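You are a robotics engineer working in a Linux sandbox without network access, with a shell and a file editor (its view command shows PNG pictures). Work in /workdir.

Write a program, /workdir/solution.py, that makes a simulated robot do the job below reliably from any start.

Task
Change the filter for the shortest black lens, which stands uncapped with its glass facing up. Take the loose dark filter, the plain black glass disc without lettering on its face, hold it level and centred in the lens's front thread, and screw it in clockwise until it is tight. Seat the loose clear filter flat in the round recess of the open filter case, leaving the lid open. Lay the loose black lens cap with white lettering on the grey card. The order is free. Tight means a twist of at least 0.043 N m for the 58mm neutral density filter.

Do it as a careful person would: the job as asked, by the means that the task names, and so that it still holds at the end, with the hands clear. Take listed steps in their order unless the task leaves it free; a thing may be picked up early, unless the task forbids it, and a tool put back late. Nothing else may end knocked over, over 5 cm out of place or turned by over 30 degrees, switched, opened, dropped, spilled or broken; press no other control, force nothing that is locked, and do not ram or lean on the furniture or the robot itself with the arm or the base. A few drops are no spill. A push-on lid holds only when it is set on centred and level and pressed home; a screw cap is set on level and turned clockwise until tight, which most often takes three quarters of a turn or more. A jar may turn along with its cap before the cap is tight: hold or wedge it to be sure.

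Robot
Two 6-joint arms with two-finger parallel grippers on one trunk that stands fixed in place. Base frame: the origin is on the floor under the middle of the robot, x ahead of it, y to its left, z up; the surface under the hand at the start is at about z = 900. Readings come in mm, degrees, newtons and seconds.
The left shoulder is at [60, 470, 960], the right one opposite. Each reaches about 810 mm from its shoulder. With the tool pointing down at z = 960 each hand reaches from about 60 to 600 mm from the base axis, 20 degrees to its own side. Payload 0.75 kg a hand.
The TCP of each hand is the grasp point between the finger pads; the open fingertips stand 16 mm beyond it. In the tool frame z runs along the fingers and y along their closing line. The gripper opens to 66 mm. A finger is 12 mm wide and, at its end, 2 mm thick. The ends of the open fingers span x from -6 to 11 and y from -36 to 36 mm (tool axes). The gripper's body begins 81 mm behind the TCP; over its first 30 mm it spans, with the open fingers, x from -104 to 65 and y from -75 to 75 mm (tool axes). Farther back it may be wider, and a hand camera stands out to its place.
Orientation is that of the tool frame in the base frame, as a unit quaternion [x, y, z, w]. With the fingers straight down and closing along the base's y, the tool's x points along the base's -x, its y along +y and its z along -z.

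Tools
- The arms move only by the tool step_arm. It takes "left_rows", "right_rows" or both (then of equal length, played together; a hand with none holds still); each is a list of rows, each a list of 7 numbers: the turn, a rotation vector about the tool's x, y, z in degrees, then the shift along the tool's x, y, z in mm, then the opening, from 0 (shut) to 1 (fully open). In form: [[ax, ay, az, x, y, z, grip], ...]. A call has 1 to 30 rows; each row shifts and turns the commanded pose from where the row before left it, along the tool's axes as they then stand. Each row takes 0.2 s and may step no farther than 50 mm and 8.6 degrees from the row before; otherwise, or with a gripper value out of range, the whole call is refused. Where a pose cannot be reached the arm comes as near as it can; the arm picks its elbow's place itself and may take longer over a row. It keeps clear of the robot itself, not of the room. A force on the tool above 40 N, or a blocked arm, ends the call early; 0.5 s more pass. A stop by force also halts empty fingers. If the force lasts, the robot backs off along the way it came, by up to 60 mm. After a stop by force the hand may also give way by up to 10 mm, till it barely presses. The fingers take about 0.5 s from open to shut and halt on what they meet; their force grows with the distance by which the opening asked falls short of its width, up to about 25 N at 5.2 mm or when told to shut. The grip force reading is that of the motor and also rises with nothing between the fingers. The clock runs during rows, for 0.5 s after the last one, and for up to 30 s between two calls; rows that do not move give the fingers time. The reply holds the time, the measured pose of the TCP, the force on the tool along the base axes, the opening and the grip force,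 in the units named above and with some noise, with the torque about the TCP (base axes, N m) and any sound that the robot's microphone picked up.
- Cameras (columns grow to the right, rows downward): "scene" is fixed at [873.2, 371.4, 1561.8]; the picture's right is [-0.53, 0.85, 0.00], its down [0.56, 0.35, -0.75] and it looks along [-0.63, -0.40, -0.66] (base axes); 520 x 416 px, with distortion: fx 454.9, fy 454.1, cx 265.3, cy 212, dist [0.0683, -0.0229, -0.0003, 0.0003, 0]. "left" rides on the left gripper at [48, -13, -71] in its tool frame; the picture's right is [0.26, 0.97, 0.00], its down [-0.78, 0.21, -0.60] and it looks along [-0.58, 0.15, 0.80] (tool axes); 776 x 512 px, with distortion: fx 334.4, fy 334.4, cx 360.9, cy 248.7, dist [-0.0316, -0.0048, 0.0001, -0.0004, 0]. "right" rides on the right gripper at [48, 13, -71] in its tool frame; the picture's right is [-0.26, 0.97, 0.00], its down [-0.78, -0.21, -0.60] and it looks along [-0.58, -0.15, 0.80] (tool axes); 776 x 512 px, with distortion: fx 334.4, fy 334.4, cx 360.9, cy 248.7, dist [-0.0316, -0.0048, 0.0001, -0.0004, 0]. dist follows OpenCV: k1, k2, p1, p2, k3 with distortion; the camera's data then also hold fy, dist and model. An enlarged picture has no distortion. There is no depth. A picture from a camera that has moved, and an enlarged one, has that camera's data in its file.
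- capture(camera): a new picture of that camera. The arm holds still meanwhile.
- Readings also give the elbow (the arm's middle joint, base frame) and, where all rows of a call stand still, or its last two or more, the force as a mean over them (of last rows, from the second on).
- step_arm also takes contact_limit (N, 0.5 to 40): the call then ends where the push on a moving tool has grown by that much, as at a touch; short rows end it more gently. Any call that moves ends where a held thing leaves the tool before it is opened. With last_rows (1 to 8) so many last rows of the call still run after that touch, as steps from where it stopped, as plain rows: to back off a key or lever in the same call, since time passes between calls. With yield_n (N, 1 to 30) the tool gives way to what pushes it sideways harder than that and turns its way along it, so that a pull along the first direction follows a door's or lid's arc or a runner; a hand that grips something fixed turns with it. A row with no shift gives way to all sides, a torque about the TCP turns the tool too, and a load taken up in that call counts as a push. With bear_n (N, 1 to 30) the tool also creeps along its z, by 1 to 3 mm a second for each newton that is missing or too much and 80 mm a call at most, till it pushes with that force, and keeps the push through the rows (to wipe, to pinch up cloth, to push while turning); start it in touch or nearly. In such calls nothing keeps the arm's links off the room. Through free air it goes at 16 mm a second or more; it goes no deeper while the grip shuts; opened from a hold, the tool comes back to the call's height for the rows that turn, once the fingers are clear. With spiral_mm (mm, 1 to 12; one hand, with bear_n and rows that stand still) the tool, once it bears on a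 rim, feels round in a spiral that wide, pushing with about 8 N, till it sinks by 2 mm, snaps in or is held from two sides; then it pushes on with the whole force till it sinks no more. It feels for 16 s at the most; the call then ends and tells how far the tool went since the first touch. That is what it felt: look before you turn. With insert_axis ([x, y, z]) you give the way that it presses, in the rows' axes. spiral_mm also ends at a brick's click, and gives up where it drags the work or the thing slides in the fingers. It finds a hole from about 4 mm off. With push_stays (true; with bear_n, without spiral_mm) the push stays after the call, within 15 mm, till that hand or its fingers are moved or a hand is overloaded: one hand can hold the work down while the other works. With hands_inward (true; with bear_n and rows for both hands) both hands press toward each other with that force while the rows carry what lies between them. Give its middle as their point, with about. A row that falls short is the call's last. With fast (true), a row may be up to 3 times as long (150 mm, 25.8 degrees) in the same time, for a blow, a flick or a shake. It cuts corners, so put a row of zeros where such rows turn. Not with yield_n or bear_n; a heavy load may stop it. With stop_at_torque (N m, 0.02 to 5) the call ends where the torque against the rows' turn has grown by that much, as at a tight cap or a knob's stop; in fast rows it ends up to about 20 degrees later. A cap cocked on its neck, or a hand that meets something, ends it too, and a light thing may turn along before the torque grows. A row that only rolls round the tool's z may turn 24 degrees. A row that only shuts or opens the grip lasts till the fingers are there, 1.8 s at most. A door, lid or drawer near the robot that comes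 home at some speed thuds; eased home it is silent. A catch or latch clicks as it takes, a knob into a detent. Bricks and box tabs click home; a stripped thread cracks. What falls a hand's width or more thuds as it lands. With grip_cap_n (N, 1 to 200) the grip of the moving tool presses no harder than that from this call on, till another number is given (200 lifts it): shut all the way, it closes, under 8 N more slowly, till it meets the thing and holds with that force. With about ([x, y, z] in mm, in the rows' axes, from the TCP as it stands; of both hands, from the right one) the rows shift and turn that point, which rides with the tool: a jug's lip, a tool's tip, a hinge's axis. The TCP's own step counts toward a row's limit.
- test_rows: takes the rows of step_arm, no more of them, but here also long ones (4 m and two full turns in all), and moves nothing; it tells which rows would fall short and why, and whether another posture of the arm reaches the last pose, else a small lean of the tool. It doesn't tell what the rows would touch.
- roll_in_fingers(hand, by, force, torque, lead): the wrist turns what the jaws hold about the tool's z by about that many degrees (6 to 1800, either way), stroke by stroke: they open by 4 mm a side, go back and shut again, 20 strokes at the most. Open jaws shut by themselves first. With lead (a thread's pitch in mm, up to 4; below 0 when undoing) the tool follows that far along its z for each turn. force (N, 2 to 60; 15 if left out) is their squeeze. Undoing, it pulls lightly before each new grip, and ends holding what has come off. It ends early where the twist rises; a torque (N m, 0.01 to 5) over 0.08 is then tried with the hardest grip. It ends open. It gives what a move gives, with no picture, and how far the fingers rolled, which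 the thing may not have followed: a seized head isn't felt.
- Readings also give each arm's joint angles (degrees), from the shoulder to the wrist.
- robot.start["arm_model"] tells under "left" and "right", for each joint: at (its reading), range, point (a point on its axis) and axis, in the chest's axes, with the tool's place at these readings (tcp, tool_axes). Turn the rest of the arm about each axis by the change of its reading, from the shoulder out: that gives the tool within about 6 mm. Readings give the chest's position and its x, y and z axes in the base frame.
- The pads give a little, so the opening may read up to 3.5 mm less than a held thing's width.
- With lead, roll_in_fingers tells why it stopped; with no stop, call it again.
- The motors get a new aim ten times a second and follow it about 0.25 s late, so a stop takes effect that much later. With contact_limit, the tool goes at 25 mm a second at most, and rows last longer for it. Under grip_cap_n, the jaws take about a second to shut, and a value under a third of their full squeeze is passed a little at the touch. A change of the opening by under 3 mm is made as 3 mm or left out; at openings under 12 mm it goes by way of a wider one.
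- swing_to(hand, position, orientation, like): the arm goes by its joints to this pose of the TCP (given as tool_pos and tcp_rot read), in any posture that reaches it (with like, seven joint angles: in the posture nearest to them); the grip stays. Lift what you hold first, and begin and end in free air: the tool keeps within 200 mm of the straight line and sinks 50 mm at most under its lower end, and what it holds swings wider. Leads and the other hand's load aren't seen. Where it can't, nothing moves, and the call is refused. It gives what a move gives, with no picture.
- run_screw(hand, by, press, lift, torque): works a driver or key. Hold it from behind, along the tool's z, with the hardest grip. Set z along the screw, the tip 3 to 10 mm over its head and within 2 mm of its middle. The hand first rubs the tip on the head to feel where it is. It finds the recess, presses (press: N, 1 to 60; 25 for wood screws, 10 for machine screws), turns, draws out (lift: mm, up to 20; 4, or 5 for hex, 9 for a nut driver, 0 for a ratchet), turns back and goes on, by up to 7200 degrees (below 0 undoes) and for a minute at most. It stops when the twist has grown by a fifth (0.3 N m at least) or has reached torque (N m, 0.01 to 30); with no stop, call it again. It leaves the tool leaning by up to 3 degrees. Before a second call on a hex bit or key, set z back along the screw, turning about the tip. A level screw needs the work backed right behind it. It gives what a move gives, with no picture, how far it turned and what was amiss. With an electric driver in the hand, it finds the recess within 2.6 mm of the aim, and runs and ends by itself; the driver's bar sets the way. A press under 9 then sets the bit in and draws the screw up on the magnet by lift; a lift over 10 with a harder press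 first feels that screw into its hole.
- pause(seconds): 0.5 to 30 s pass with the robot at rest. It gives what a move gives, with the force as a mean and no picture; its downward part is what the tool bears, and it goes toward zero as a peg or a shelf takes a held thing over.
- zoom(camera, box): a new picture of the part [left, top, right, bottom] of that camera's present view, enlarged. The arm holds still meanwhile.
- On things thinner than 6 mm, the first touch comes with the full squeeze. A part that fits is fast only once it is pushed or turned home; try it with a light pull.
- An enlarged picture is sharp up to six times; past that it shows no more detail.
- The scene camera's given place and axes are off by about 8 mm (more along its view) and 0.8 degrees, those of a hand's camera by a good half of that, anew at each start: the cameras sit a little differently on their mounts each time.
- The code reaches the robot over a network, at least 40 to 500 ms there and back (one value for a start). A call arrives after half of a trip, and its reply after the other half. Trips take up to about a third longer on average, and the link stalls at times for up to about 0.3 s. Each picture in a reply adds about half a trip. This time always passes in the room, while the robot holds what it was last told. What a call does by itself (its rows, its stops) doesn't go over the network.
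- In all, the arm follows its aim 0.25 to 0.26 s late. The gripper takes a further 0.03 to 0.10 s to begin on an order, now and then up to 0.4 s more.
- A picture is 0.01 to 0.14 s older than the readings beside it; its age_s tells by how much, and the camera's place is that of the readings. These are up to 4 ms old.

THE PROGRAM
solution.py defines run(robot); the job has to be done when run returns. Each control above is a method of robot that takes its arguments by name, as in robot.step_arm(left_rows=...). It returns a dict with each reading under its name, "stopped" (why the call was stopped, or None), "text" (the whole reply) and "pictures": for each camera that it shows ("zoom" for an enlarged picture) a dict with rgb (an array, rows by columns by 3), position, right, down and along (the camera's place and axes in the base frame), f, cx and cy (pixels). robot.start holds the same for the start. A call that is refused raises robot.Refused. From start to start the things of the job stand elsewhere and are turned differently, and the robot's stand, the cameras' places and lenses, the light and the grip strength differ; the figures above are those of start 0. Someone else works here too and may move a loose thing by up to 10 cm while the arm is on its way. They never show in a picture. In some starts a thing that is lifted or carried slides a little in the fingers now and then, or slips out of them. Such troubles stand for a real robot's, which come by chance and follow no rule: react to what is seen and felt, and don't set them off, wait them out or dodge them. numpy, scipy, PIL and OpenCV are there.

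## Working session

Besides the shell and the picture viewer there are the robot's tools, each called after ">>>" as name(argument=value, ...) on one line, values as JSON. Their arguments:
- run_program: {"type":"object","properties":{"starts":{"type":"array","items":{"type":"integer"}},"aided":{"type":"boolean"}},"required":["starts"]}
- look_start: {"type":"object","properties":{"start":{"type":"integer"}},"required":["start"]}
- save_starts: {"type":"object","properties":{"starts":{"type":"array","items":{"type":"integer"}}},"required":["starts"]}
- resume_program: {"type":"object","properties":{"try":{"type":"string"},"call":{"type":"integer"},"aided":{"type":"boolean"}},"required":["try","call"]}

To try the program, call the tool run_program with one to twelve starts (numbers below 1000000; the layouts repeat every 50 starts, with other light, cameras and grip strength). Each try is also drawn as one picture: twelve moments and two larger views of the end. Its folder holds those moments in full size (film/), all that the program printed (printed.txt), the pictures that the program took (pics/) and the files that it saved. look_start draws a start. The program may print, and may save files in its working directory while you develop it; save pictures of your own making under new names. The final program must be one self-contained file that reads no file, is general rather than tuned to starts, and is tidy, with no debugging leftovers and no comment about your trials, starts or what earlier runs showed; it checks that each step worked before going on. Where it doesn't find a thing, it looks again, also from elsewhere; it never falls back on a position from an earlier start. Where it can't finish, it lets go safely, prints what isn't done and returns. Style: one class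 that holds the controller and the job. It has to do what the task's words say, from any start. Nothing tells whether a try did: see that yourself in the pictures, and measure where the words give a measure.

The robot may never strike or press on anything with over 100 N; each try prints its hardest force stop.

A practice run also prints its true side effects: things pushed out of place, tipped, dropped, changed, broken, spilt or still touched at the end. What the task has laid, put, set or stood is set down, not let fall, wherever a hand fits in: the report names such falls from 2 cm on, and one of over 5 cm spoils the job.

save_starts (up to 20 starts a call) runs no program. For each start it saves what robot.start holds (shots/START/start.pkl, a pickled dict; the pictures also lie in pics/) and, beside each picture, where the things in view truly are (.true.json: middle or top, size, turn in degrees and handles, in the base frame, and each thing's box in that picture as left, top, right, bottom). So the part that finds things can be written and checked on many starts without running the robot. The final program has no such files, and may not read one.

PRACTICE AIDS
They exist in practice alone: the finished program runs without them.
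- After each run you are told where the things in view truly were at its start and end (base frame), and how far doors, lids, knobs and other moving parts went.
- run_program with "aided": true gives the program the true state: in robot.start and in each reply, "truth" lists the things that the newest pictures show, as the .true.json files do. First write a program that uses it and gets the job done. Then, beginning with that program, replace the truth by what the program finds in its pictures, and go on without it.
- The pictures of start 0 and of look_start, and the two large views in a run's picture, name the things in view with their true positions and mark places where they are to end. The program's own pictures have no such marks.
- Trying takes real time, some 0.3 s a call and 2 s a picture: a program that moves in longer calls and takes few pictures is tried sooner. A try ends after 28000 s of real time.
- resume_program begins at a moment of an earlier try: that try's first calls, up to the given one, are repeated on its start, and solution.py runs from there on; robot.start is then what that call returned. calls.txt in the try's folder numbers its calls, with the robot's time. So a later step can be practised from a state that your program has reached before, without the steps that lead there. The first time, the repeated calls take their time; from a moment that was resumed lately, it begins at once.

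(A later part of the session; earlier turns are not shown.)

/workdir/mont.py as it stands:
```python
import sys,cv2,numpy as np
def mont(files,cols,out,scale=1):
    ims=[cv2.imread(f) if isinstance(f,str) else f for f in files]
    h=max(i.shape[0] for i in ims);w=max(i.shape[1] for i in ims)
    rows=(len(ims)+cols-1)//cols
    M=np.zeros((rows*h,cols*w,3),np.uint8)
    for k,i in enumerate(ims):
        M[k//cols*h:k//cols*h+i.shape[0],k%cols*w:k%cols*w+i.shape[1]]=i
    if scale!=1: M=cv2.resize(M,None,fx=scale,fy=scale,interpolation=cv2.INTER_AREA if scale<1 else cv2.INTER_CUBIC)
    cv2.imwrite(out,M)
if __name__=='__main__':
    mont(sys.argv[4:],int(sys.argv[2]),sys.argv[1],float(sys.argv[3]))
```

```bash
cd /workdir && cat dev/p3.py
```

```text
class Setback(Exception):
    """A step didn't go as it should."""


class FilterChange:
    """Moves the arms and does the job."""

    def __init__(self, robot):
        self.robot, self.readings, self.places = robot, {}, {}
        self.screwed = None                  # how far the dark filter has been turned since it was set on
        self.arms = [new_arm(name, robot.start) for name in SIDE]
        self.note(robot.start)

    # ------------------------------------------------------------------------------------- moving

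    def note(self, reply):
        self.readings.update(reply)
        for arm in self.arms:
            arm.q = refine(arm, np.array(self.readings[arm.name + "_joint angles"])[JOINTS],
                           self.readings[arm.name + "_tool_pos"],
                           Rotation.from_quat(self.readings[arm.name + "_tcp_rot"]).as_matrix())
        return reply

    def command(self, arm, aim):
        """Give the joints an absolute command near where they stand; tells why they stopped, if they did."""
        position, axes, _ = forward(arm, aim)
        reply = self.note(self.robot.swing_to(hand=arm.name, position=position.tolist(),
                                              orientation=Rotation.from_matrix(axes).as_quat().tolist(),
                                              like=self.readings[arm.name + "_joint angles"]))
        arm.aim = None if reply["stopped"] else aim
        return reply["stopped"]

    def rest(self, arm, push=0.0):
        """Put the command in the middle of the joints' friction, where nothing creeps, or push down from there."""
        if self.command(arm, arm.q + arm.lag.mean(0) + push * PRESS):
            raise Setback(f"the {arm.name} arm doesn't come to rest")

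    def play(self, arm, rows, **options):
        """Run rows of six numbers with the arm's present opening; tells why they stopped, if they did."""
        rows = [[*map(float, row), arm.grip] for row in rows]
        for first in range(0, len(rows), 30):
            reply = self.note(self.robot.step_arm(**{arm.name + "_rows": rows[first:first + 30]}, **options))
            if reply["stopped"]:
                arm.aim = None
                return reply["stopped"]
        return None

    def move(self, arm, position, axes, pace):
        """Go straight to a true pose, with the command leading each joint by what its friction takes.

        Returns the way each joint last turned, or None if the move was stopped.
        """
        if arm.aim is None:
            self.rest(arm)
        arm.parked = False
        path, ways = straight_path(arm, position, axes, pace)
        aims = path + arm.lag.mean(0) + ways * np.ptp(arm.lag, axis=0) / 2
        if np.linalg.norm(position - tool_pose(arm, arm.q)[0]) < 4 and np.abs(path[-1] - arm.q).max() < 3:
            stopped = self.command(arm, aims[-1])
        else:
            poses = [forward(arm, aim) for aim in (arm.aim, *aims)]
            arm.aim = aims[-1]
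            stopped = self.play(arm, [row for ends in zip(poses, poses[1:]) for row in rows_between(*ends)] + [np.zeros(6)])
        if arm.held and not self.holds(arm):
            raise Setback(f"the {arm.held.name} has slipped out")
        return None if stopped else ways[-1]

    def reach(self, arm, tip, axes, within=5.0, pace=25.0):
        """Bring the fingertips to a point, correct till they are there, and learn the joints' lag on the way.

        The less exact the pose has to be, the farther it keeps from the arm's full stretch, where
        friction reads as a force large enough to stop a move.
        """
        position, axes = leaning(arm, tip, axes, np.clip(5 * within, STRETCH, 25))

        def miss_by():
            now, facing = tips(arm)
            return max(np.linalg.norm((now - tip)[:2]), 0.7 * abs(now[2] - tip[2]),
                       0.7 * np.linalg.norm(turned(facing @ axes.T)))

        lag, hindered = arm.lag.copy(), 0
        for attempt in range(30):
            before = arm.q
            ways = self.move(arm, position, axes, pace)
            if ways is not None:
                learn_lag(arm, ways, far=np.abs(arm.q - before)[1:3].max() > 4)
                if miss_by() < within * max(1, attempt / 12):
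                    self.rest(arm)
                    if miss_by() < 1.2 * within * max(1, attempt / 12):
                        return
            hindered = hindered + 1 if ways is None or miss_by() > within + 1.5 else 0
            if hindered > 4:
                break
        arm.lag = lag
        raise Setback("the hand doesn't come to its place")

    def rise(self, arm, height=CRUISE):
        tip, axes = tips(arm)
        if tip[2] < TABLE + height - 10:
            self.reach(arm, on_table(tip, height), axes, pace=15.0)

    def park(self, arm):
        if not arm.parked:
            self.rise(arm)
            self.reach(arm, on_table((250, 470 * SIDE[arm.name]), 210), attitude(0), within=15.0)
            arm.parked = True

    def travel(self, arm, spot, axes, height=CRUISE):
        """Go over a spot, high above all things and with the other arm out of the way."""
        self.park(self.arms[arm is self.arms[0]])
        self.rise(arm)
        self.reach(arm, on_table(spot, height), axes)

    def roll(self, arm, by, pace, **options):
        """Turn the hand clockwise about its own axis; tells how far it went, and whether it was stopped."""
        start, count = arm.q[5], int(abs(by) / pace) + 1
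        arm.aim = arm.aim + np.eye(6)[5] * by * arm.spin
        stopped = self.play(arm, [[0, 0, by / count, 0, 0, 0]] * count, **options)
        return arm.spin * (arm.q[5] - start), bool(stopped)

    def holds(self, arm):
        """Whether the shut fingers stand a disc's width apart."""
        return arm.grip == 0 and 56.5 < self.readings[arm.name + "_finger_gap"] < 63.5

    def shut(self, arm):
        arm.grip = 0.0
        self.play(arm, np.zeros((7, 6)), grip_cap_n=SQUEEZE)
        if not self.holds(arm):
            raise Setback("the fingers didn't close on the disc")

    def release(self, arm):
        self.rest(arm)
        arm.grip, arm.held = 1.0, None
        self.play(arm, np.zeros((4, 6)))

    # ------------------------------------------------------------------------------------ looking

    def remember(self, found, eye, axes):
        """Note where things are; nothing is taken to have jumped farther than someone would move it."""
        for name, fit in found.items():
            spot = on_plane(eye, axes, fit.centre)
            if name not in self.places or np.linalg.norm(spot - self.places[name].spot) < 140:
                side = axes @ fit.axes[:, 0]
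                self.places[name] = SimpleNamespace(spot=spot, yaw=np.degrees(np.arctan2(side[1], side[0])))

    def close_up(self, arm, centre, size):
        """An enlarged picture of what lies within size mm of a point in the camera's frame."""
        whole = arm.camera.size
        half = min(size * arm.camera.f[0] / centre[2] / whole[1], 0.49) * whole
        middle = np.clip(pixels(arm.camera, centre), half, whole - half)
        box = np.append(middle - half, middle + half).astype(int).tolist()
        return picture(self.robot.zoom(camera=arm.name, box=box)["pictures"]["zoom"])

    def look(self, arm):
        pic = picture(self.robot.capture(camera=arm.name)["pictures"][arm.name])
        hide_fingers(pic, *camera_mount(arm))
        eye, axes = camera_pose(arm, arm.q)
        found = detect(pic, eye, axes, 450, 1 if arm.calibrated else 4)
        self.remember(found, eye, axes)
        return found

    def look_out(self, arm, lookout):
        x, y, yaw = lookout
        self.travel(arm, (x, y * SIDE[arm.name]), attitude(yaw * SIDE[arm.name]), 190)
        self.look(arm)

    def look_at_scene(self, raw, names):
        pic = picture(raw)
        found = detect(pic, pic.eye, pic.axes, 1500, 1)
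        self.remember({name: found[name] for name in names if name in found}, pic.eye, pic.axes)

    def spot_of(self, name):
        """Where a thing was last seen; if that isn't known, both hands and the scene camera search."""
        for arm in sorted(self.arms, key=lambda arm: arm.parked):
            for lookout in LOOKOUTS:
                if name not in self.places:
                    self.look_out(arm, lookout)
        if name not in self.places:
            for arm in self.arms:
                self.park(arm)
            self.look_at_scene(self.robot.capture(camera="scene")["pictures"]["scene"], [name])
        if name not in self.places:
            raise Setback(f"the {name} isn't to be found")
        return self.places[name].spot

    def nearest_arm(self, name):
        spot = self.spot_of(name)
        return min(self.arms, key=lambda arm: distance(arm, spot))

    def locate(self, arm, name):
        """Look at a thing from above, if need be from two more sides, and tell where it is now."""
        spot = self.spot_of(name)
        for swing, short, height in ((0, 0, CRUISE), (25, 70, 160), (-70, 40, 140)):
            yaw = bearing(arm, spot) + swing
            self.travel(arm, spot - (short + RIMS[name].radius) * heading(yaw), attitude(yaw), height)
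            if name in self.look(arm):
                return self.places[name].spot
        del self.places[name]
        raise Setback(f"the {name} is no longer where it was")

    def measure(self, arm, shape, spot, frame, slack, least, pic=None, **doubts):
        """Fit a shape that is thought to stand at a spot; least is the share of its outline that has to show."""
        if pic is None:
            eye, axes = camera_pose(arm, arm.q)
            pic = self.close_up(arm, (spot + UP * shape.height - eye) @ axes, shape.radius + slack + 6)
        eye, axes = camera_pose(arm, arm.q)
        fit = fit_outline(pic, shape, (spot - eye) @ axes, axes.T @ frame, slack, **doubts)
        if fit is None or fit.share < least:
            raise Setback("a thing isn't where it was expected")
        fit.pic, fit.up = pic, axes @ fit.axes[:, 2]
        fit.spot = eye + axes @ fit.centre + shape.height * (fit.up - frame[:, 2])
        return fit

    def survey(self, arm):
        """Calibrate an arm on its own fingertips and on two things that it sees from several sides."""
        marks, seen = [], []
        for lookout in LOOKOUTS:
            self.look_out(arm, lookout)
            marks = [name for name in ("dark", "clear", "case", "cap")
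                     if name in self.places and distance(arm, self.places[name].spot) < 610]
            if len(marks) > 1:
                break
        for mark, swing, lean, short, height in VIEWS * 2 * bool(marks):
            if len(seen) >= len(VIEWS) and arm.fingers:
                break
            name = marks[mark % len(marks)]
            spot = self.places[name].spot
            yaw = bearing(arm, spot) + swing
            self.travel(arm, spot - short * heading(yaw), attitude(yaw, lean), height)
            if not arm.fingers:
                eye, gaze = camera_mount(arm)
                arm.fingers = fit_fingers(self.close_up(arm, ([3, 0, 8] - eye) @ gaze, 38), eye, gaze, 12)
            rough = self.look(arm).get(name)
            if rough:
                pic = self.close_up(arm, rough.centre, RIMS[name].radius + 12)
                fit = fit_outline(pic, RIMS[name], rough.centre, rough.axes, 2.5)
                if fit and fit.share > 0.65:
                    seen.append(SimpleNamespace(name=name, q=arm.q, fit=fit))
        if len(seen) < 4 or not arm.fingers:
            raise Setback(f"the {arm.name} hand saw too little to calibrate itself")
        calibrate(arm, seen)
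        self.look(arm)

    # ----------------------------------------------------------------------------------- planning

    def room(self, points, ignored):
        """How far points are from each thing that is in the way; the case's lid may lie on either side."""
        things = {name: (place.spot, *BULK[name]) for name, place in self.places.items() if name not in ignored}
        for side in (-1, 1) if "case" in things else ():
            things["lid", side] = (things["case"][0] + 78 * side * heading(self.places["case"].yaw), 50, 11)
        return {name: np.maximum(np.linalg.norm((points - spot)[:, :2], axis=1) - radius, points[:, 2] - TABLE - height).min()
                for name, (spot, radius, height) in things.items()}

    def way_in(self, arm, name, spot, lean, target=None):
        """The attitude with this lean that leaves most room to hold a disc at a spot; None if there is none."""
        options = []
        for swing in range(-150, 151, 15):
            axes = attitude(bearing(arm, spot) + swing, lean)
            position = gripping(name, spot, axes) - TIP * axes[:, 2]
            room = self.room(position + HAND @ axes.T, (name, target, "card"))
            if room.get("lens", 99) > 6:
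                options.append((sum(max(25 - gap, 0) ** 2 for gap in room.values()) + 0.1 * abs(swing), position, axes))
        for _, position, axes in sorted(options, key=lambda option: option[0]):
            if joints_for(arm, position + 8 * UP, axes, spare=10) is not None:
                return axes
        return None

    def ways(self, name, spot, target=None):
        """The arms and leans with which a disc can be held at a spot, the most upright first."""
        ways = [(arm, lean) for lean in LEANS for arm in sorted(self.arms, key=lambda arm: distance(arm, spot))
                if self.way_in(arm, name, spot, lean, target) is not None]
        return [(arm, lean) for arm, lean in ways if lean <= ways[0][1] + 8]

    def bare_spot(self, name, *takers):
        """The roomiest spot on the table at which all these arms, each with its lean, can hold a disc."""
        spots = [on_table((x, y)) for x in range(290, 471, 20) for y in range(-240, 241, 20)]
        rooms = [min(self.room(spot[None], (name,)).values(), default=99) for spot in spots]
        for i in np.argsort([-min(room, 75) + 0.02 * abs(spot[1]) for spot, room in zip(spots, rooms)]):
            if rooms[i] > 36 and all(self.way_in(arm, name, spots[i], lean) is not None for arm, lean in takers):
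                return spots[i]
        raise Setback(f"there is no free place for the {name}")

    # ----------------------------------------------------------------------------------- handling

    def grasp(self, arm, name, spot, axes, lean):
        """Close the fingers on a disc that has just been measured."""
        self.reach(arm, gripping(name, spot, axes), axes, within=0.6, pace=5.0)
        self.shut(arm)
        tip, axes = tips(arm)
        arm.held = SimpleNamespace(name=name, lean=lean, foot=(spot - tip) @ axes, frame=axes.T)

    def pick(self, arm, name, lean):
        spot = self.locate(arm, name)
        axes = self.way_in(arm, name, spot, lean)
        if axes is None:
            raise Setback(f"the {name} is out of this hand's reach")
        self.travel(arm, spot, axes)
        self.reach(arm, gripping(name, spot, axes) + UP * (HOVER + 4), axes, within=2.0, pace=15.0)
        fit = self.measure(arm, RIMS[name], spot, np.eye(3), 5, 0.5, tilt=1.0)
        if face_of(fit.pic, fit) not in (name, None):
            del self.places[name]
            raise Setback(f"this is not the {name}")
        self.grasp(arm, name, fit.spot, axes, lean)
        del self.places[name]
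        self.rise(arm, 30)
        self.check_hold(arm)

    def fetch(self, name, takers):
        """Get a disc into the first hand of these (arm, lean) that can take it; if none can, lay it nearer first."""
        if not takers:
            raise Setback(f"the place for the {name} is out of reach")
        spot = self.locate(self.nearest_arm(name), name)
        able = [(arm, lean) for arm, lean in takers if self.way_in(arm, name, spot, lean) is not None]
        if not able:
            givers = self.ways(name, spot)
            if not givers:
                raise Setback(f"the {name} is out of reach")
            between = self.bare_spot(name, givers[0], takers[0])
            self.pick(givers[0][0], name, givers[0][1])
            self.set_down(givers[0][0], between)
        arm, lean = (able or takers)[0]
        self.pick(arm, name, lean)
        return arm

    def check_hold(self, arm):
        """Measure how a disc sits in the fingers."""
        tip, axes = tips(arm)
        held = arm.held
        fit = self.measure(arm, RIMS[held.name], tip + axes @ held.foot, axes @ held.frame, 4, 0.5)
        held.foot = (fit.spot - tip) @ axes
        if np.linalg.norm(np.cross(fit.up @ axes, held.frame[:, 2])) > np.radians(4) or held.foot[2] > BITE + 2.2:
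            raise Setback(f"the {held.name} has shifted in the fingers")

    def carry(self, arm, spot, axes, within, pace=5.0):
        """Bring the foot of the held disc to a spot."""
        self.reach(arm, spot - axes @ arm.held.foot, axes, within, pace)

    def touch_down(self, arm, depth):
        tip, axes = tips(arm)
        self.move(arm, *leaning(arm, tip - UP * depth, axes, STRETCH), pace=2.0)

    def set_down(self, arm, spot):
        """Lay the held disc on the table or the card."""
        name = arm.held.name
        axes = self.way_in(arm, name, spot, arm.held.lean)
        if axes is None:
            raise Setback(f"there is no way to lay the {name} down")
        self.travel(arm, spot, axes)
        self.carry(arm, spot + UP * 12, axes, 2.0, pace=15.0)
        self.carry(arm, spot + UP * 5, axes, 1.5)
        self.touch_down(arm, 7.0)
        self.release(arm)
        self.places[name] = SimpleNamespace(spot=on_table(spot), yaw=0.0)
        self.rise(arm)

    def recover(self):
        """After a setback, lay down what a hand holds, and go up with open fingers."""
        for arm in self.arms:
            if arm.held and self.holds(arm):
                self.rise(arm)
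                self.set_down(arm, self.bare_spot(arm.held.name, (arm, arm.held.lean)))
            elif arm.grip < 1:
                self.release(arm)
            self.rise(arm)

    # ---------------------------------------------------------------------------------------- job

    def calibrate_arms(self):
        for arm in self.arms:
            if not arm.calibrated:
                self.survey(arm)

    def lay_cap(self):
        """Lay the cap on the card."""
        card = self.locate(self.nearest_arm("card"), "card") + UP * RIMS["card"].height
        arm = self.fetch("cap", self.ways("cap", card))
        self.set_down(arm, card)
        self.locate(arm, "card")
        card = self.places["card"]
        offset = (self.locate(arm, "cap") - card.spot) @ turn([0, 0, card.yaw])
        if (np.abs(offset[:2]) > RIMS["card"].half - 32).any():
            raise Setback("the cap doesn't lie wholly on the card")

    def seat_clear(self):
        """Seat the clear filter in the case."""
        spot = self.locate(self.nearest_arm("case"), "case")
        frame, floor = turn([0, 0, self.places["case"].yaw]), UP * RIMS["case"].height
        arm = self.fetch("clear", self.ways("clear", spot + floor, "case"))
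        lean = arm.held.lean
        axes = self.way_in(arm, "clear", spot + floor, lean, "case")
        self.travel(arm, spot, axes)
        self.carry(arm, spot + UP * 14, axes, 1.0, pace=15.0)
        case = self.measure(arm, RIMS["case"], spot, frame, 5, 0.45, tilt=0.5, rise=1.0)
        for _ in range(4):
            self.carry(arm, case.spot + floor + UP * 5, axes, 0.8)
            self.carry(arm, case.spot + floor + UP * 1.8, axes, 0.4)
            self.release(arm)
            self.reach(arm, on_table(case.spot, 60), axes, pace=10.0)
            case = self.measure(arm, RIMS["case"], case.spot, frame, 5, 0.55, tilt=0.5)
            disc = self.measure(arm, APERTURE, case.spot + floor, np.eye(3), 4, 0.4, case.pic, tilt=0.02, rise=0.02)
            if np.linalg.norm((disc.spot - case.spot)[:2]) < 0.9:
                return
            self.reach(arm, disc.spot + UP * HOVER, axes, within=2.0)
            self.grasp(arm, "clear", disc.spot + UP, axes, lean)
        raise Setback("the clear filter doesn't sink into the recess")

    def hover_over_lens(self, arm, spot):
        """Measure the lens from just above it, with the wrist wound back for a stroke; tells its foot and that attitude."""
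        top = UP * RIMS["lens"].height
        ahead = joints_for(arm, *leaning(arm, spot + top, attitude(bearing(arm, spot)), STRETCH))
        axes = attitude(bearing(arm, spot) + STROKE / 2 + arm.spin * ahead[5])
        self.reach(arm, spot + top + UP * (HOVER + 8), axes, within=3.0, pace=10.0)
        self.reach(arm, spot + top + UP * HOVER, axes, within=1.5, pace=10.0)
        return self.measure(arm, RIMS["lens"], spot, np.eye(3), 3, 0.6, tilt=1.0, rise=1.0).spot, axes

    def mount_dark(self):
        """Set the dark filter on the lens's thread."""
        arm = self.nearest_arm("lens")
        spot, axes = self.hover_over_lens(arm, self.locate(arm, "lens"))
        mouth = spot + UP * RIMS["lens"].height
        self.fetch("dark", [(arm, 0)])
        self.travel(arm, mouth, axes)
        self.carry(arm, mouth + UP * (HOVER - BITE), axes, 1.5)
        self.close_up(arm, (mouth - camera_pose(arm, arm.q)[0]) @ camera_pose(arm, arm.q)[1], 46)
        self.carry(arm, mouth + UP * 3, axes, 0.6)
        self.touch_down(arm, 3.5)
        self.release(arm)
        self.screwed = 0.0

    def screw_in_dark(self):
        """Screw the dark filter into the lens."""
        if self.screwed is None:
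            self.mount_dark()
        else:
            self.locate(self.nearest_arm("lens"), "lens")
        arm, spot = self.nearest_arm("lens"), self.places["lens"].spot
        for _ in range(8):
            self.rise(arm, RIMS["lens"].height + HOVER + 8)
            spot, axes = self.hover_over_lens(arm, spot)
            self.reach(arm, spot + UP * (RIMS["lens"].height + 2.8), axes, within=0.6, pace=3.0)
            self.shut(arm)
            self.rest(arm, push=1.3)
            by, stopped = self.roll(arm, STROKE, 11.5, stop_at_torque=TWIST)
            self.screwed += by
            self.release(arm)
            if stopped and self.screwed > THREAD - 60:
                self.rise(arm, RIMS["lens"].height + HOVER + 8)
                self.hover_over_lens(arm, spot)
                return
        raise Setback("the dark filter doesn't get tight")

    def run(self):
        self.look_at_scene(self.robot.start["pictures"]["scene"], ("lens", "case", "card"))
        for step in (self.calibrate_arms, self.lay_cap, self.seat_clear, self.screw_in_dark):
            for _ in range(4):
                try:
                    self.recover()
                    step()
                    break
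                except (Setback, self.robot.Refused) as setback:
                    print(f"{step.__name__}: {setback}")
            else:
                print(f"Not done: {step.__name__}")
        self.recover()
        for arm in self.arms:
            self.park(arm)


def run(robot):
    FilterChange(robot).run()
```

```bash
cd /workdir && cat dev/spy.py && cat dev/tr.sh && cat dev/pk.py && cat dev/rp.py && cat dev/l1.py && cat tab.py
```

```text
# ---- dev only
import pickle, functools, time as _time
np.set_printoptions(suppress=True,linewidth=200,precision=2)
NM={'dark':'58mm neutral density filter','clear':'58mm UV filter','cap':'standard prime front cap','case':'58mm UV filter case','lens':'standard prime lens','card':'plastic grey card'}
class Spy:
    def __init__(s,r): s.r=r; s.start=r.start; s.Refused=r.Refused; s.log=[('start',None,r.start,None)]; s.job=None; s.stack=[]; s.truth={}; s.lines=[]; s.see(r.start)
    def see(s,o):
        for t in o.get('truth',[]):
            for n in NM:
                if t['name']==NM[n] and 'centre' in t: s.truth[n]=t
    def __getattr__(s,n):
        def f(**k):
            out=getattr(s.r,n)(**k); s.see(out); j=s.job
            s.log.append((n,k,out,dict(tag=list(s.stack),errors={a.name:a.errors.copy() for a in j.arms},q={a.name:a.q.copy() for a in j.arms},lag={a.name:a.lag.copy() for a in j.arms},truth=dict(s.truth)) if j else None)); return out
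        return f
    def say(s,*a): s.lines.append('%3d t%4.0f '%(len(s.log)-1,s.job.readings['time_s'])+' '.join(str(x) for x in a))
    def save(s): pickle.dump(s.log,open('log.pkl','wb')); open('trace.txt','w').write('\n'.join(s.lines)+'\n')
def _short(x):
    if isinstance(x,SimpleNamespace): return getattr(x,'name',None) or ([k for k in RIMS if RIMS[k] is x]+['shape'])[0] if not hasattr(x,'share') else 'fit %s up %s sh %.2f'%(x.spot,np.degrees(x.up[:2]),x.share)
    if isinstance(x,np.ndarray): return str(x.round(1)) if x.ndim==1 else ''
    if isinstance(x,dict): return ','.join(x)
    return '' if x is None else '%.4g'%x if isinstance(x,float) else str(x)[:60]
def _state(j,a):
    t,A=tips(a); r=j.readings
    return 'tip %s tilt %s q5 %.0f gap %s Fz %s Mz %s'%(t.round(1),np.degrees(A[:2,2]).round(1),a.q[5],r[a.name+'_finger_gap'],r[a.name+'_wrist_force'][2],r[a.name+'_moment'][2])
def _tr(spy,*names):
    return ' '.join('%s%s/%d/%d/%s'%(n,[int(v) for v in t['centre'][:2]],t['yaw'],t['tilt'],int(t['foot_top_z'][0])) for n in names for t in [spy.truth.get(n)] if t)
def _wrap(name):
    f=getattr(FilterChange,name)
    @functools.wraps(f)
    def g(j,*a,**k):
        spy=j.robot; spy.stack.append(name); n0=len(spy.log); out='!'
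        try:
            out=f(j,*a,**k); return out
        except Exception as e:
            out='!! %s'%e; raise
        finally:
            spy.stack.pop(); arm=a[0] if a and hasattr(a[0],'spin') else None; extra=''
            if name in ('shut','release','touch_down','roll','carry','grasp') : extra=_state(j,arm)
            if name in ('roll','release'): extra+=' '+_tr(spy,'lens','dark') if 'screw_in_dark' in spy.stack else ''
            if name=='check_hold' and arm.held: extra='foot %s'%arm.held.foot
            if name=='survey': extra=str(arm.errors.round(1))
            if name=='measure' : extra=_tr(spy,*[n for n in NM if n in spy.truth and np.linalg.norm(np.subtract(spy.truth[n]['centre'],a[2])[:2])<40])
            spy.say(' '*len(spy.stack)+name,*[_short(x) for x in a[:3]],'[%d]'%(len(spy.log)-n0),'->',out[:150] if isinstance(out,str) else _short(out),extra)
    setattr(FilterChange,name,g)
for _n in 'shut release touch_down roll carry grasp check_hold survey measure look locate pick set_down bare_spot lay_cap seat_clear mount_dark screw_in_dark'.split(): _wrap(_n)
def run(robot):
    spy=Spy(robot); j=FilterChange(spy); spy.job=j
    try: j.run()
    finally: spy.save()
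# tr.sh run start from to : compact trace
awk -v a=$3 -v b=$4 '$1>=a && $1<=b' /workdir/runs/$1_start$2/trace.txt | grep -v "^ *[0-9]* t *[0-9]* *\(look\|grasp\)" | sed 's/  */ /g; s/\[ /[/g; s/\. \]/]/g' | cut -c1-${5:-190}
import pickle,sys,cv2,numpy as np
# pk.py cols scale run:start:call ...
cols,sc=int(sys.argv[1]),float(sys.argv[2]); T=[]; C={}
for a in sys.argv[3:]:
    r,s,i=a.split(':'); d='/workdir/runs/%s_start%s/log.pkl'%(r,s)
    L=C.setdefault(d,None) or pickle.load(open(d,'rb')); C[d]=L
    i=int(i)
    while not L[i][2].get("pictures"): i-=1
    im=list(L[int(i)][2]['pictures'].values())[0]['rgb'][...,::-1]
    im=(255*(im/255.)**0.7).astype(np.uint8); im=cv2.resize(im,(int(776*sc),int(512*sc)),interpolation=cv2.INTER_AREA); cv2.putText(im,a,(4,14),0,.5,(0,0,255),1); T.append(im)
T+=[0*T[0]]*(-len(T)%cols); cv2.imwrite('/workdir/v/m.png',np.vstack([np.hstack(T[i:i+cols]) for i in range(0,len(T),cols)]))
import pickle,sys,numpy as np
exec(open('/workdir/dev/p1.py').read()+open('/workdir/dev/p2.py').read()+open('/workdir/dev/p3.py').read())
np.set_printoptions(suppress=True,linewidth=220,precision=2)
NM={'dark':'58mm neutral density filter','clear':'58mm UV filter','cap':'standard prime front cap','case':'58mm UV filter case','lens':'standard prime lens','card':'plastic grey card'}
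def load(d): return pickle.load(open(d+'/log.pkl','rb'))
def state(L,i):
    """a job whose arms are as they were at call i (after it)"""
    class R: start=L[0][2]
    j=FilterChange(R)
    x=L[min(i+1,len(L)-1)][3]
    for a in j.arms:
        a.errors=L[i][3]['errors'][a.name]; a.q=x['q'][a.name]; a.calibrated=bool(np.any(a.errors))
    return j
def pic_of(L,i):
    o=L[i][2]['pictures']; return picture(list(o.values())[0]),list(o.values())[0]['rgb']
import pickle,sys,numpy as np
np.set_printoptions(suppress=True,linewidth=220,precision=2)
d=sys.argv[1]; a,b=int(sys.argv[2]),int(sys.argv[3]); hand=sys.argv[4] if len(sys.argv)>4 else 'right'
L=pickle.load(open(d+'/log.pkl','rb'))
for i in range(a,min(b+1,len(L))):
    n,k,o,x=L[i]
    rows=k.get(hand+'_rows') if k else None
    tr=x['truth'] if x else {}
    s=' '.join('%s%s/%s/%s/%s'%(m[0:2],t['centre'][:2],t['yaw'],t['tilt'],t['foot_top_z']) for m,t in tr.items() if m in sys.argv[5:])
    print(i,n,'/'.join(x['tag'][-2:]) if x else '',len(rows) if rows else '',o.get('time_s'),o.get(hand+'_tool_pos'),o.get(hand+'_joint angles'),'F',o.get(hand+'_wrist_force'),'gap',o.get(hand+'_finger_gap'),(o.get('stopped') or '')[:60],s)
import json,pickle,glob,numpy as np
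def truth(s):
    th={}
    for c in ['scene','left','right']:
        for t in json.load(open(f'/workdir/shots/{s}/pics/000_{c}.true.json'))['things']:
            if 'top' in t: th[t['name']+' top']=t
            else: th.setdefault(t['name'],t)
    return th
if __name__=='__main__':
  names=set()
  for s in range(60):
    th=truth(s); names|=set(th)
    f=lambda n: ('%4d %4d'%tuple(th[n]['centre'][:2]) if n in th else '   ?    ?')
    y=lambda n: ('%4d'%th[n]['yaw'] if n in th else '   ?')
    print('%2d'%s,'lens',f('standard prime lens'),'nd',f('58mm neutral density filter'),'cap',f('standard prime front cap'),'card',f('plastic grey card'),y('plastic grey card'),'uv',f('58mm UV filter'),'case',f('58mm UV filter case'),y('58mm UV filter case'),th['standard prime lens']['foot_top_z'])
  print(names)
```

```bash
cd /workdir && ls runs | tail -12 && cat runs/023_start2/printed.txt | head -20 && sh dev/tr.sh 023 2 330 560 | head -120
```

```text
019_start5
020_start0
020_start2
020_start39
021_start0
021_start5
022_start0
022_start5
023_start0
023_start2
023_start5
024_start0
lay_cap: the cap is no longer where it was
lay_cap: the cap isn't to be found
lay_cap: the cap isn't to be found
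lay_cap: the cap isn't to be found
Not done: lay_cap
screw_in_dark: a thing isn't where it was expected
screw_in_dark: a thing isn't where it was expected
screw_in_dark: a thing isn't where it was expected
330 t 574 locate right dark [3] -> [509.1 -182.4 900] 
335 t 582 measure right dark [509.1 -182.4 900] [1] -> fit [509.72 -183.36 900.59] up [0.63 -0.58] sh 0.98 dark[500, -170]/-90/0/900
355 t 602 shut right [1] -> tip [510.5 -182.6 904.9] tilt [0.2 0.1] q5 -63 gap 58.5 Fz 0.3 Mz 0.02
358 t 604 measure right dark [510.3 -182.8 926.1] [1] -> fit [511.15 -182.89 926.59] up [-0.01 -0.83] sh 0.91 dark[502, -170]/-90/1/926
358 t 604 check_hold right [1] -> foot [0.82 -0.01 3.79]
358 t 604 pick right dark 0 [31] -> 
364 t 617 carry right [441.4 -82.2 978] [2] -> tip [440.4 -81.2 980.6] tilt [-0.1 0.2] q5 -165 gap 58.5 Fz 7.7 Mz 0.05
377 t 628 carry right [441.4 -82.2 966.6] [12] -> tip [440.7 -82.5 970] tilt [0. -0.] q5 -165 gap 58.5 Fz 0.2 Mz 0.0
378 t 629 touch_down right 3.5 [1] -> tip [441. -82.1 967.5] tilt [0.2 0.1] q5 -165 gap 58.5 Fz 5.9 Mz 0.05
380 t 631 release right [2] -> tip [440.9 -82. 967.8] tilt [0.2 0.1] q5 -165 gap 66.1 Fz -1.3 Mz 0.04 lens[430, -70]/-90/0/908 dark[430, -70]/25/0/963
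380 t 631 mount_dark [72] -> 
391 t 641 measure right lens [441.7 -81.7 900] [1] -> !! a thing isn't where it was expected dark[430, -70]/25/0/963 lens[430, -70]/-90/0/908
391 t 641 screw_in_dark [83] -> !! a thing isn't where it was expected 
397 t 652 locate right lens [4] -> [445.9 -78.1 900] 
403 t 664 measure right lens [445.9 -78.1 900] [1] -> !! a thing isn't where it was expected dark[430, -70]/25/0/963 lens[430, -70]/-90/0/908
403 t 664 screw_in_dark [10] -> !! a thing isn't where it was expected 
409 t 675 locate right lens [4] -> [445.4 -78.9 900] 
423 t 694 measure right lens [445.4 -78.9 900] [1] -> !! a thing isn't where it was expected dark[430, -70]/25/0/963 lens[430, -70]/-90/0/908
423 t 694 screw_in_dark [18] -> !! a thing isn't where it was expected 
432 t 709 locate right lens [7] -> [442.1 -78.8 900] 
437 t 718 measure right lens [442.1 -78.8 900] [1] -> fit [441.41 -82.29 901.82] up [3.52 0.61] sh 0.62 dark[430, -70]/25/0/963 lens[430, -70]/-90/0/908
442 t 725 shut right [1] -> tip [441.6 -82.8 968.3] tilt [-0. 0.] q5 -165 gap 57.0 Fz 7.0 Mz 0.0
444 t 733 roll right 330 11.5 [1] -> (np.float64(329.46186838758354), False) tip [441.2 -83.7 967.4] tilt [-0.2 -0.3] q5 164 gap 57.0 Fz 12.0 Mz 0.06 lens[430, -71]/-91/0/908 dark[429, -71]/
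446 t 736 release right [2] -> tip [441. -84. 969.1] tilt [-0.2 -0.2] q5 164 gap 66.1 Fz 4.9 Mz -0.01 lens[430, -72]/-91/0/908 dark[430, -72]/56/0/962
460 t 760 measure right lens [441.4 -82.3 901.8] [1] -> fit [440.95 -84.13 901.72] up [2.52 0.36] sh 0.62 dark[430, -72]/56/0/962 lens[430, -72]/-91/0/908
484 t 782 shut right [1] -> tip [441.2 -84.1 969] tilt [0.1 0.1] q5 -165 gap 58.5 Fz -3.3 Mz 0.03
486 t 790 roll right 330 11.5 [1] -> (np.float64(329.74251316640834), False) tip [440.6 -84.5 966.2] tilt [-0.2 -0.3] q5 165 gap 58.5 Fz 10.7 Mz 0.07 lens[429, -73]/-92/0/908 dark[429, -73]/
488 t 792 release right [2] -> tip [440.6 -84.7 968.9] tilt [-0.1 -0.2] q5 165 gap 66.1 Fz -7.6 Mz -0.02 lens[429, -72]/-92/0/908 dark[429, -72]/86/0/962
499 t 814 measure right lens [440.9 -84.1 901.7] [1] -> fit [440.44 -84.63 901.15] up [2.12 0.26] sh 0.64 dark[429, -72]/86/0/962 lens[429, -72]/-92/0/908
508 t 824 shut right [1] -> tip [440.7 -84.5 967.3] tilt [0.2 0] q5 -165 gap 58.9 Fz 8.4 Mz -0.01
510 t 829 roll right 330 11.5 [1] -> (np.float64(99.9063114478897), True) tip [439.9 -85.4 966.7] tilt [0.1 -0.3] q5 -65 gap 58.9 Fz 0.2 Mz -0.11 lens[429, -74]/-129/0/908 dark[428, -74]/-14
512 t 831 release right [2] -> tip [438.8 -86.3 968] tilt [-0.1 -0.5] q5 -65 gap 66.1 Fz -1.6 Mz 0.03 lens[428, -75]/-129/0/908 dark[428, -75]/-13/0/962
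519 t 842 measure right lens [440.4 -84.6 901.1] [1] -> fit [438.97 -87.06 900.97] up [2.15 0.41] sh 0.71 dark[428, -75]/-13/0/962 lens[428, -75]/-129/0/908
519 t 842 screw_in_dark [94] -> 
```

```bash
cd /workdir && python3 tab.py | cut -c1-150 | head -51 && python3 tab.py | tail -1
```

```text
 0 lens  380 -120 nd  450 -220 cap  284 -168 card  530  -71   84 uv  405  121 case  511  247 -131 [908.0, 963.0]
 1 lens  380  -20 nd  450 -120 cap  306 -247 card  597  111  -69 uv  385  171 case  462  399  -87 [908.0, 963.0]
 2 lens  430  -70 nd  500 -170 cap  422 -235 card  603  124  -97 uv  443  137 case  473  300  -77 [908.0, 963.0]
 3 lens  380  -20 nd  450 -120 cap  331 -284 card  574  137  121 uv  401  170 case  439  380  -30 [908.0, 963.0]
 4 lens  380 -120 nd  450 -220 cap  283 -305 card  399    2 -166 uv  396  100 case  348  220  101 [908.0, 963.0]
 5 lens  380  -20 nd  450 -120 cap  272 -144 card  514   94 -114 uv  383  161 case  539  259  117 [908.0, 963.0]
 6 lens  380 -120 nd  450 -220 cap  451 -327 card  522   65 -106 uv  386   68 case  473  218   10 [908.0, 963.0]
 7 lens  430 -170 nd  500 -270 cap  326 -211 card  563 -152 -158 uv  437   18 case  446  128  -73 [908.0, 963.0]
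 8 lens  380  -20 nd  450 -120 cap  430 -222 card  592  153 -138 uv  396  156 case  396  279  -55 [908.0, 963.0]
 9 lens  380 -120 nd  450 -220 cap  290 -253 card  513  -56   13 uv  407   65 case  352  237  -91 [908.0, 963.0]
10 lens  430 -120 nd  500 -220 cap  325 -225 card  575   98  118 uv  435   77 case  474  298  -61 [908.0, 963.0]
11 lens  430 -120 nd  500 -220 cap  525 -309 card  592   94 -161 uv  424   84 case  500  255   10 [908.0, 963.0]
12 lens  380 -120 nd  450 -220 cap  280 -238 card  530  -56 -155 uv  372   83 case  490  115   23 [908.0, 963.0]
13 lens  380  -20 nd  450 -120 cap  386 -198 card  576  122  109 uv  388  173 case  381  304 -108 [908.0, 963.0]
14 lens  380  -70 nd  450 -170 cap  331 -345 card  509  -28 -161 uv  376  163 case  515  309   44 [908.0, 963.0]
15 lens  380 -120 nd  450 -220 cap  326 -294 card  533   85   57 uv  394   91 case  400  251  -83 [908.0, 963.0]
16 lens  380  -20 nd  450 -120 cap  346 -166 card  564  137  -51 uv  402  174 case  494  301 -169 [908.0, 963.0]
17 lens  380  -20 nd  450 -120 cap  336 -186 card  591   81  -24 uv  378  174 case  486  255 -131 [908.0, 963.0]
18 lens  380 -120 nd  450 -220 cap  301 -319 card  528   52  -63 uv  378   55 case  311  267  114 [908.0, 963.0]
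19 lens  380  -20 nd  450 -120 cap  445 -260 card  564  111 -148 uv  378  170 case  490  327  -44 [908.0, 963.0]
20 lens  380 -120 nd  450 -220 cap  399 -315 card  557   91   19 uv  402   88 case  572  235 -119 [908.0, 963.0]
21 lens  380 -120 nd  450 -220 cap  279 -216 card  526  -44  -78 uv  385  129 case  412  274 -160 [908.0, 963.0]
22 lens  380  -20 nd  450 -120 cap  363 -140 card  534   40  -72 uv  397  191 case  543  233 -175 [908.0, 963.0]
23 lens  380  -70 nd  450 -170 cap  310 -169 card  532   90  178 uv  384  129 case  368  299  121 [908.0, 963.0]
24 lens  380  -20 nd  450 -120 cap  399 -208 card  563  109  -30 uv  372  189 case  433  385  -48 [908.0, 963.0]
25 lens  380  -70 nd  450 -170 cap  299 -298 card  541  -31  126 uv  407  134 case  477  399  122 [908.0, 963.0]
26 lens  380  -20 nd  450 -120 cap  411 -261 card  576  178   10 uv  396  170 case  339  349  112 [908.0, 963.0]
27 lens  380  -20 nd  450 -120 cap  302 -126 card  616  138  178 uv  395  182 case  452  383   50 [908.0, 963.0]
28 lens  380 -220 nd  450 -320 cap  272 -339 card  615  -93  161 uv  408    0 case  414  268   66 [908.0, 963.0]
29 lens  380 -120 nd  450 -220 cap  423 -287 card  515   77  -51 uv  385   56 case  468  271  -31 [908.0, 963.0]
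30 lens  380  -20 nd  450 -120 cap  338 -227 card  589  105  -78 uv  405  209 case  533  285  134 [908.0, 963.0]
31 lens  380 -220 nd  450 -320 cap  378 -321 card  594 -107  120 uv  372    7 case    ?    ?    ? [908.0, 963.0]
32 lens  380  -20 nd  450 -120 cap  427 -192 card  580  146  -32 uv  387  201 case  359  360    7 [908.0, 963.0]
33 lens  380 -170 nd  450 -270 cap  326 -268 card  556 -128 -143 uv  384   45 case  412  237  167 [908.0, 963.0]
34 lens  380  -20 nd  450 -120 cap  420 -256 card  528  129  -57 uv  372  211 case  473  355 -130 [908.0, 963.0]
35 lens  380 -120 nd  450 -220 cap  271 -143 card  559   61  -39 uv  378   55 case  396  318  -28 [908.0, 963.0]
36 lens  380  -20 nd  450 -120 cap  379 -252 card  600  127   65 uv  373  201 case  496  343  -43 [908.0, 963.0]
37 lens  380 -120 nd  450 -220 cap  270 -344 card  533  -72 -162 uv  403   77 case  469  303 -119 [908.0, 963.0]
38 lens  430  -70 nd  500 -170 cap  325  -76 card  619  119 -137 uv  423  136 case  550  263   24 [908.0, 963.0]
39 lens  380 -120 nd  450 -220 cap  375 -224 card  535  -65   49 uv  408  113 case  430  346 -130 [908.0, 963.0]
40 lens  380 -120 nd  450 -220 cap  282 -199 card  565   48   14 uv  405   72 case  486  345   77 [908.0, 963.0]
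41 lens  380  -70 nd  450 -170 cap  438 -313 card  553   42  152 uv  376  158 case  396  303   32 [908.0, 963.0]
42 lens  430 -170 nd  500 -270 cap  335 -272 card  566  -95   91 uv  431   18 case  540  270  -72 [908.0, 963.0]
43 lens  380  -20 nd  450 -120 cap  458 -202 card  593   91  134 uv  377  230 case  542  392 -112 [908.0, 963.0]
44 lens  380   80 nd  450  -20 cap  289 -141 card  613  160   13 uv  372  279 case  381  446  -39 [908.0, 963.0]
45 lens  380  -70 nd  450 -170 cap  380 -157 card  532   96   -2 uv  377  159 case  495  265   -6 [908.0, 963.0]
46 lens  380 -120 nd  450 -220 cap  305 -316 card  540   29 -180 uv  394   74 case  354  288  114 [908.0, 963.0]
47 lens  380 -120 nd  450 -220 cap  353 -225 card  500  -41 -112 uv  372  105 case  496  100   66 [908.0, 963.0]
48 lens  380 -220 nd  450 -320 cap  319 -326 card  609 -143   93 uv  378   24 case  353  195  135 [908.0, 963.0]
49 lens  380 -120 nd  450 -220 cap  367 -271 card  551   72 -169 uv  402  118 case  461  309 -128 [908.0, 963.0]
50 lens  380 -120 nd  450 -220 cap  284 -168 card  530  -71   84 uv  405  121 case  511  247 -131 [908.0, 963.0]
{'standard prime lens', '58mm UV filter case top', '58mm neutral density filter', '58mm neutral density filter case lid', '58mm UV filter case', '77mm polarizing filter case lid', '58mm UV filter', 'standard prime focus switch', '58mm UV filter case lid', '58mm neutral density filter case', '77mm polarizing filter', '77mm polarizer ring', 'standard lens focus ring', '77mm polarizing filter case', 'standard prime front cap', 'plastic grey card', 'standard prime rear cap'}
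```

```bash
cd /workdir && python3 mont.py v/m.png 4 0.85 shots/{0,2,7,28,31,42,44,47}/pics/000_scene.png
```

```text
(no output)
```

View /workdir/v/m.png

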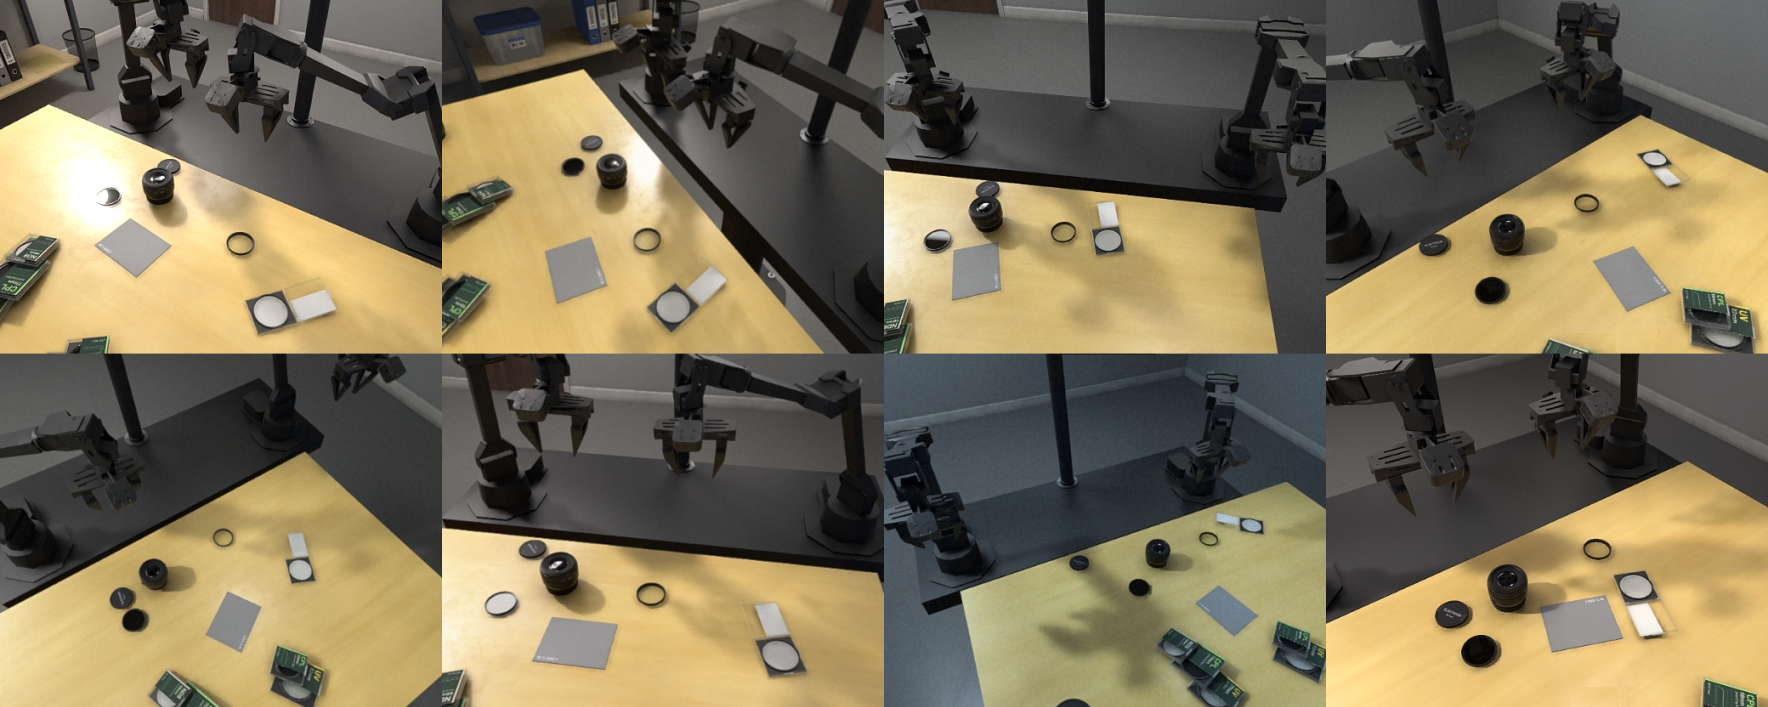

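```bash
cd /workdir && python3 dev/pk.py 3 0.75 023:0:231 023:0:264 023:0:285 023:2:391 023:2:460 023:2:519
```

```text
(no output)
```

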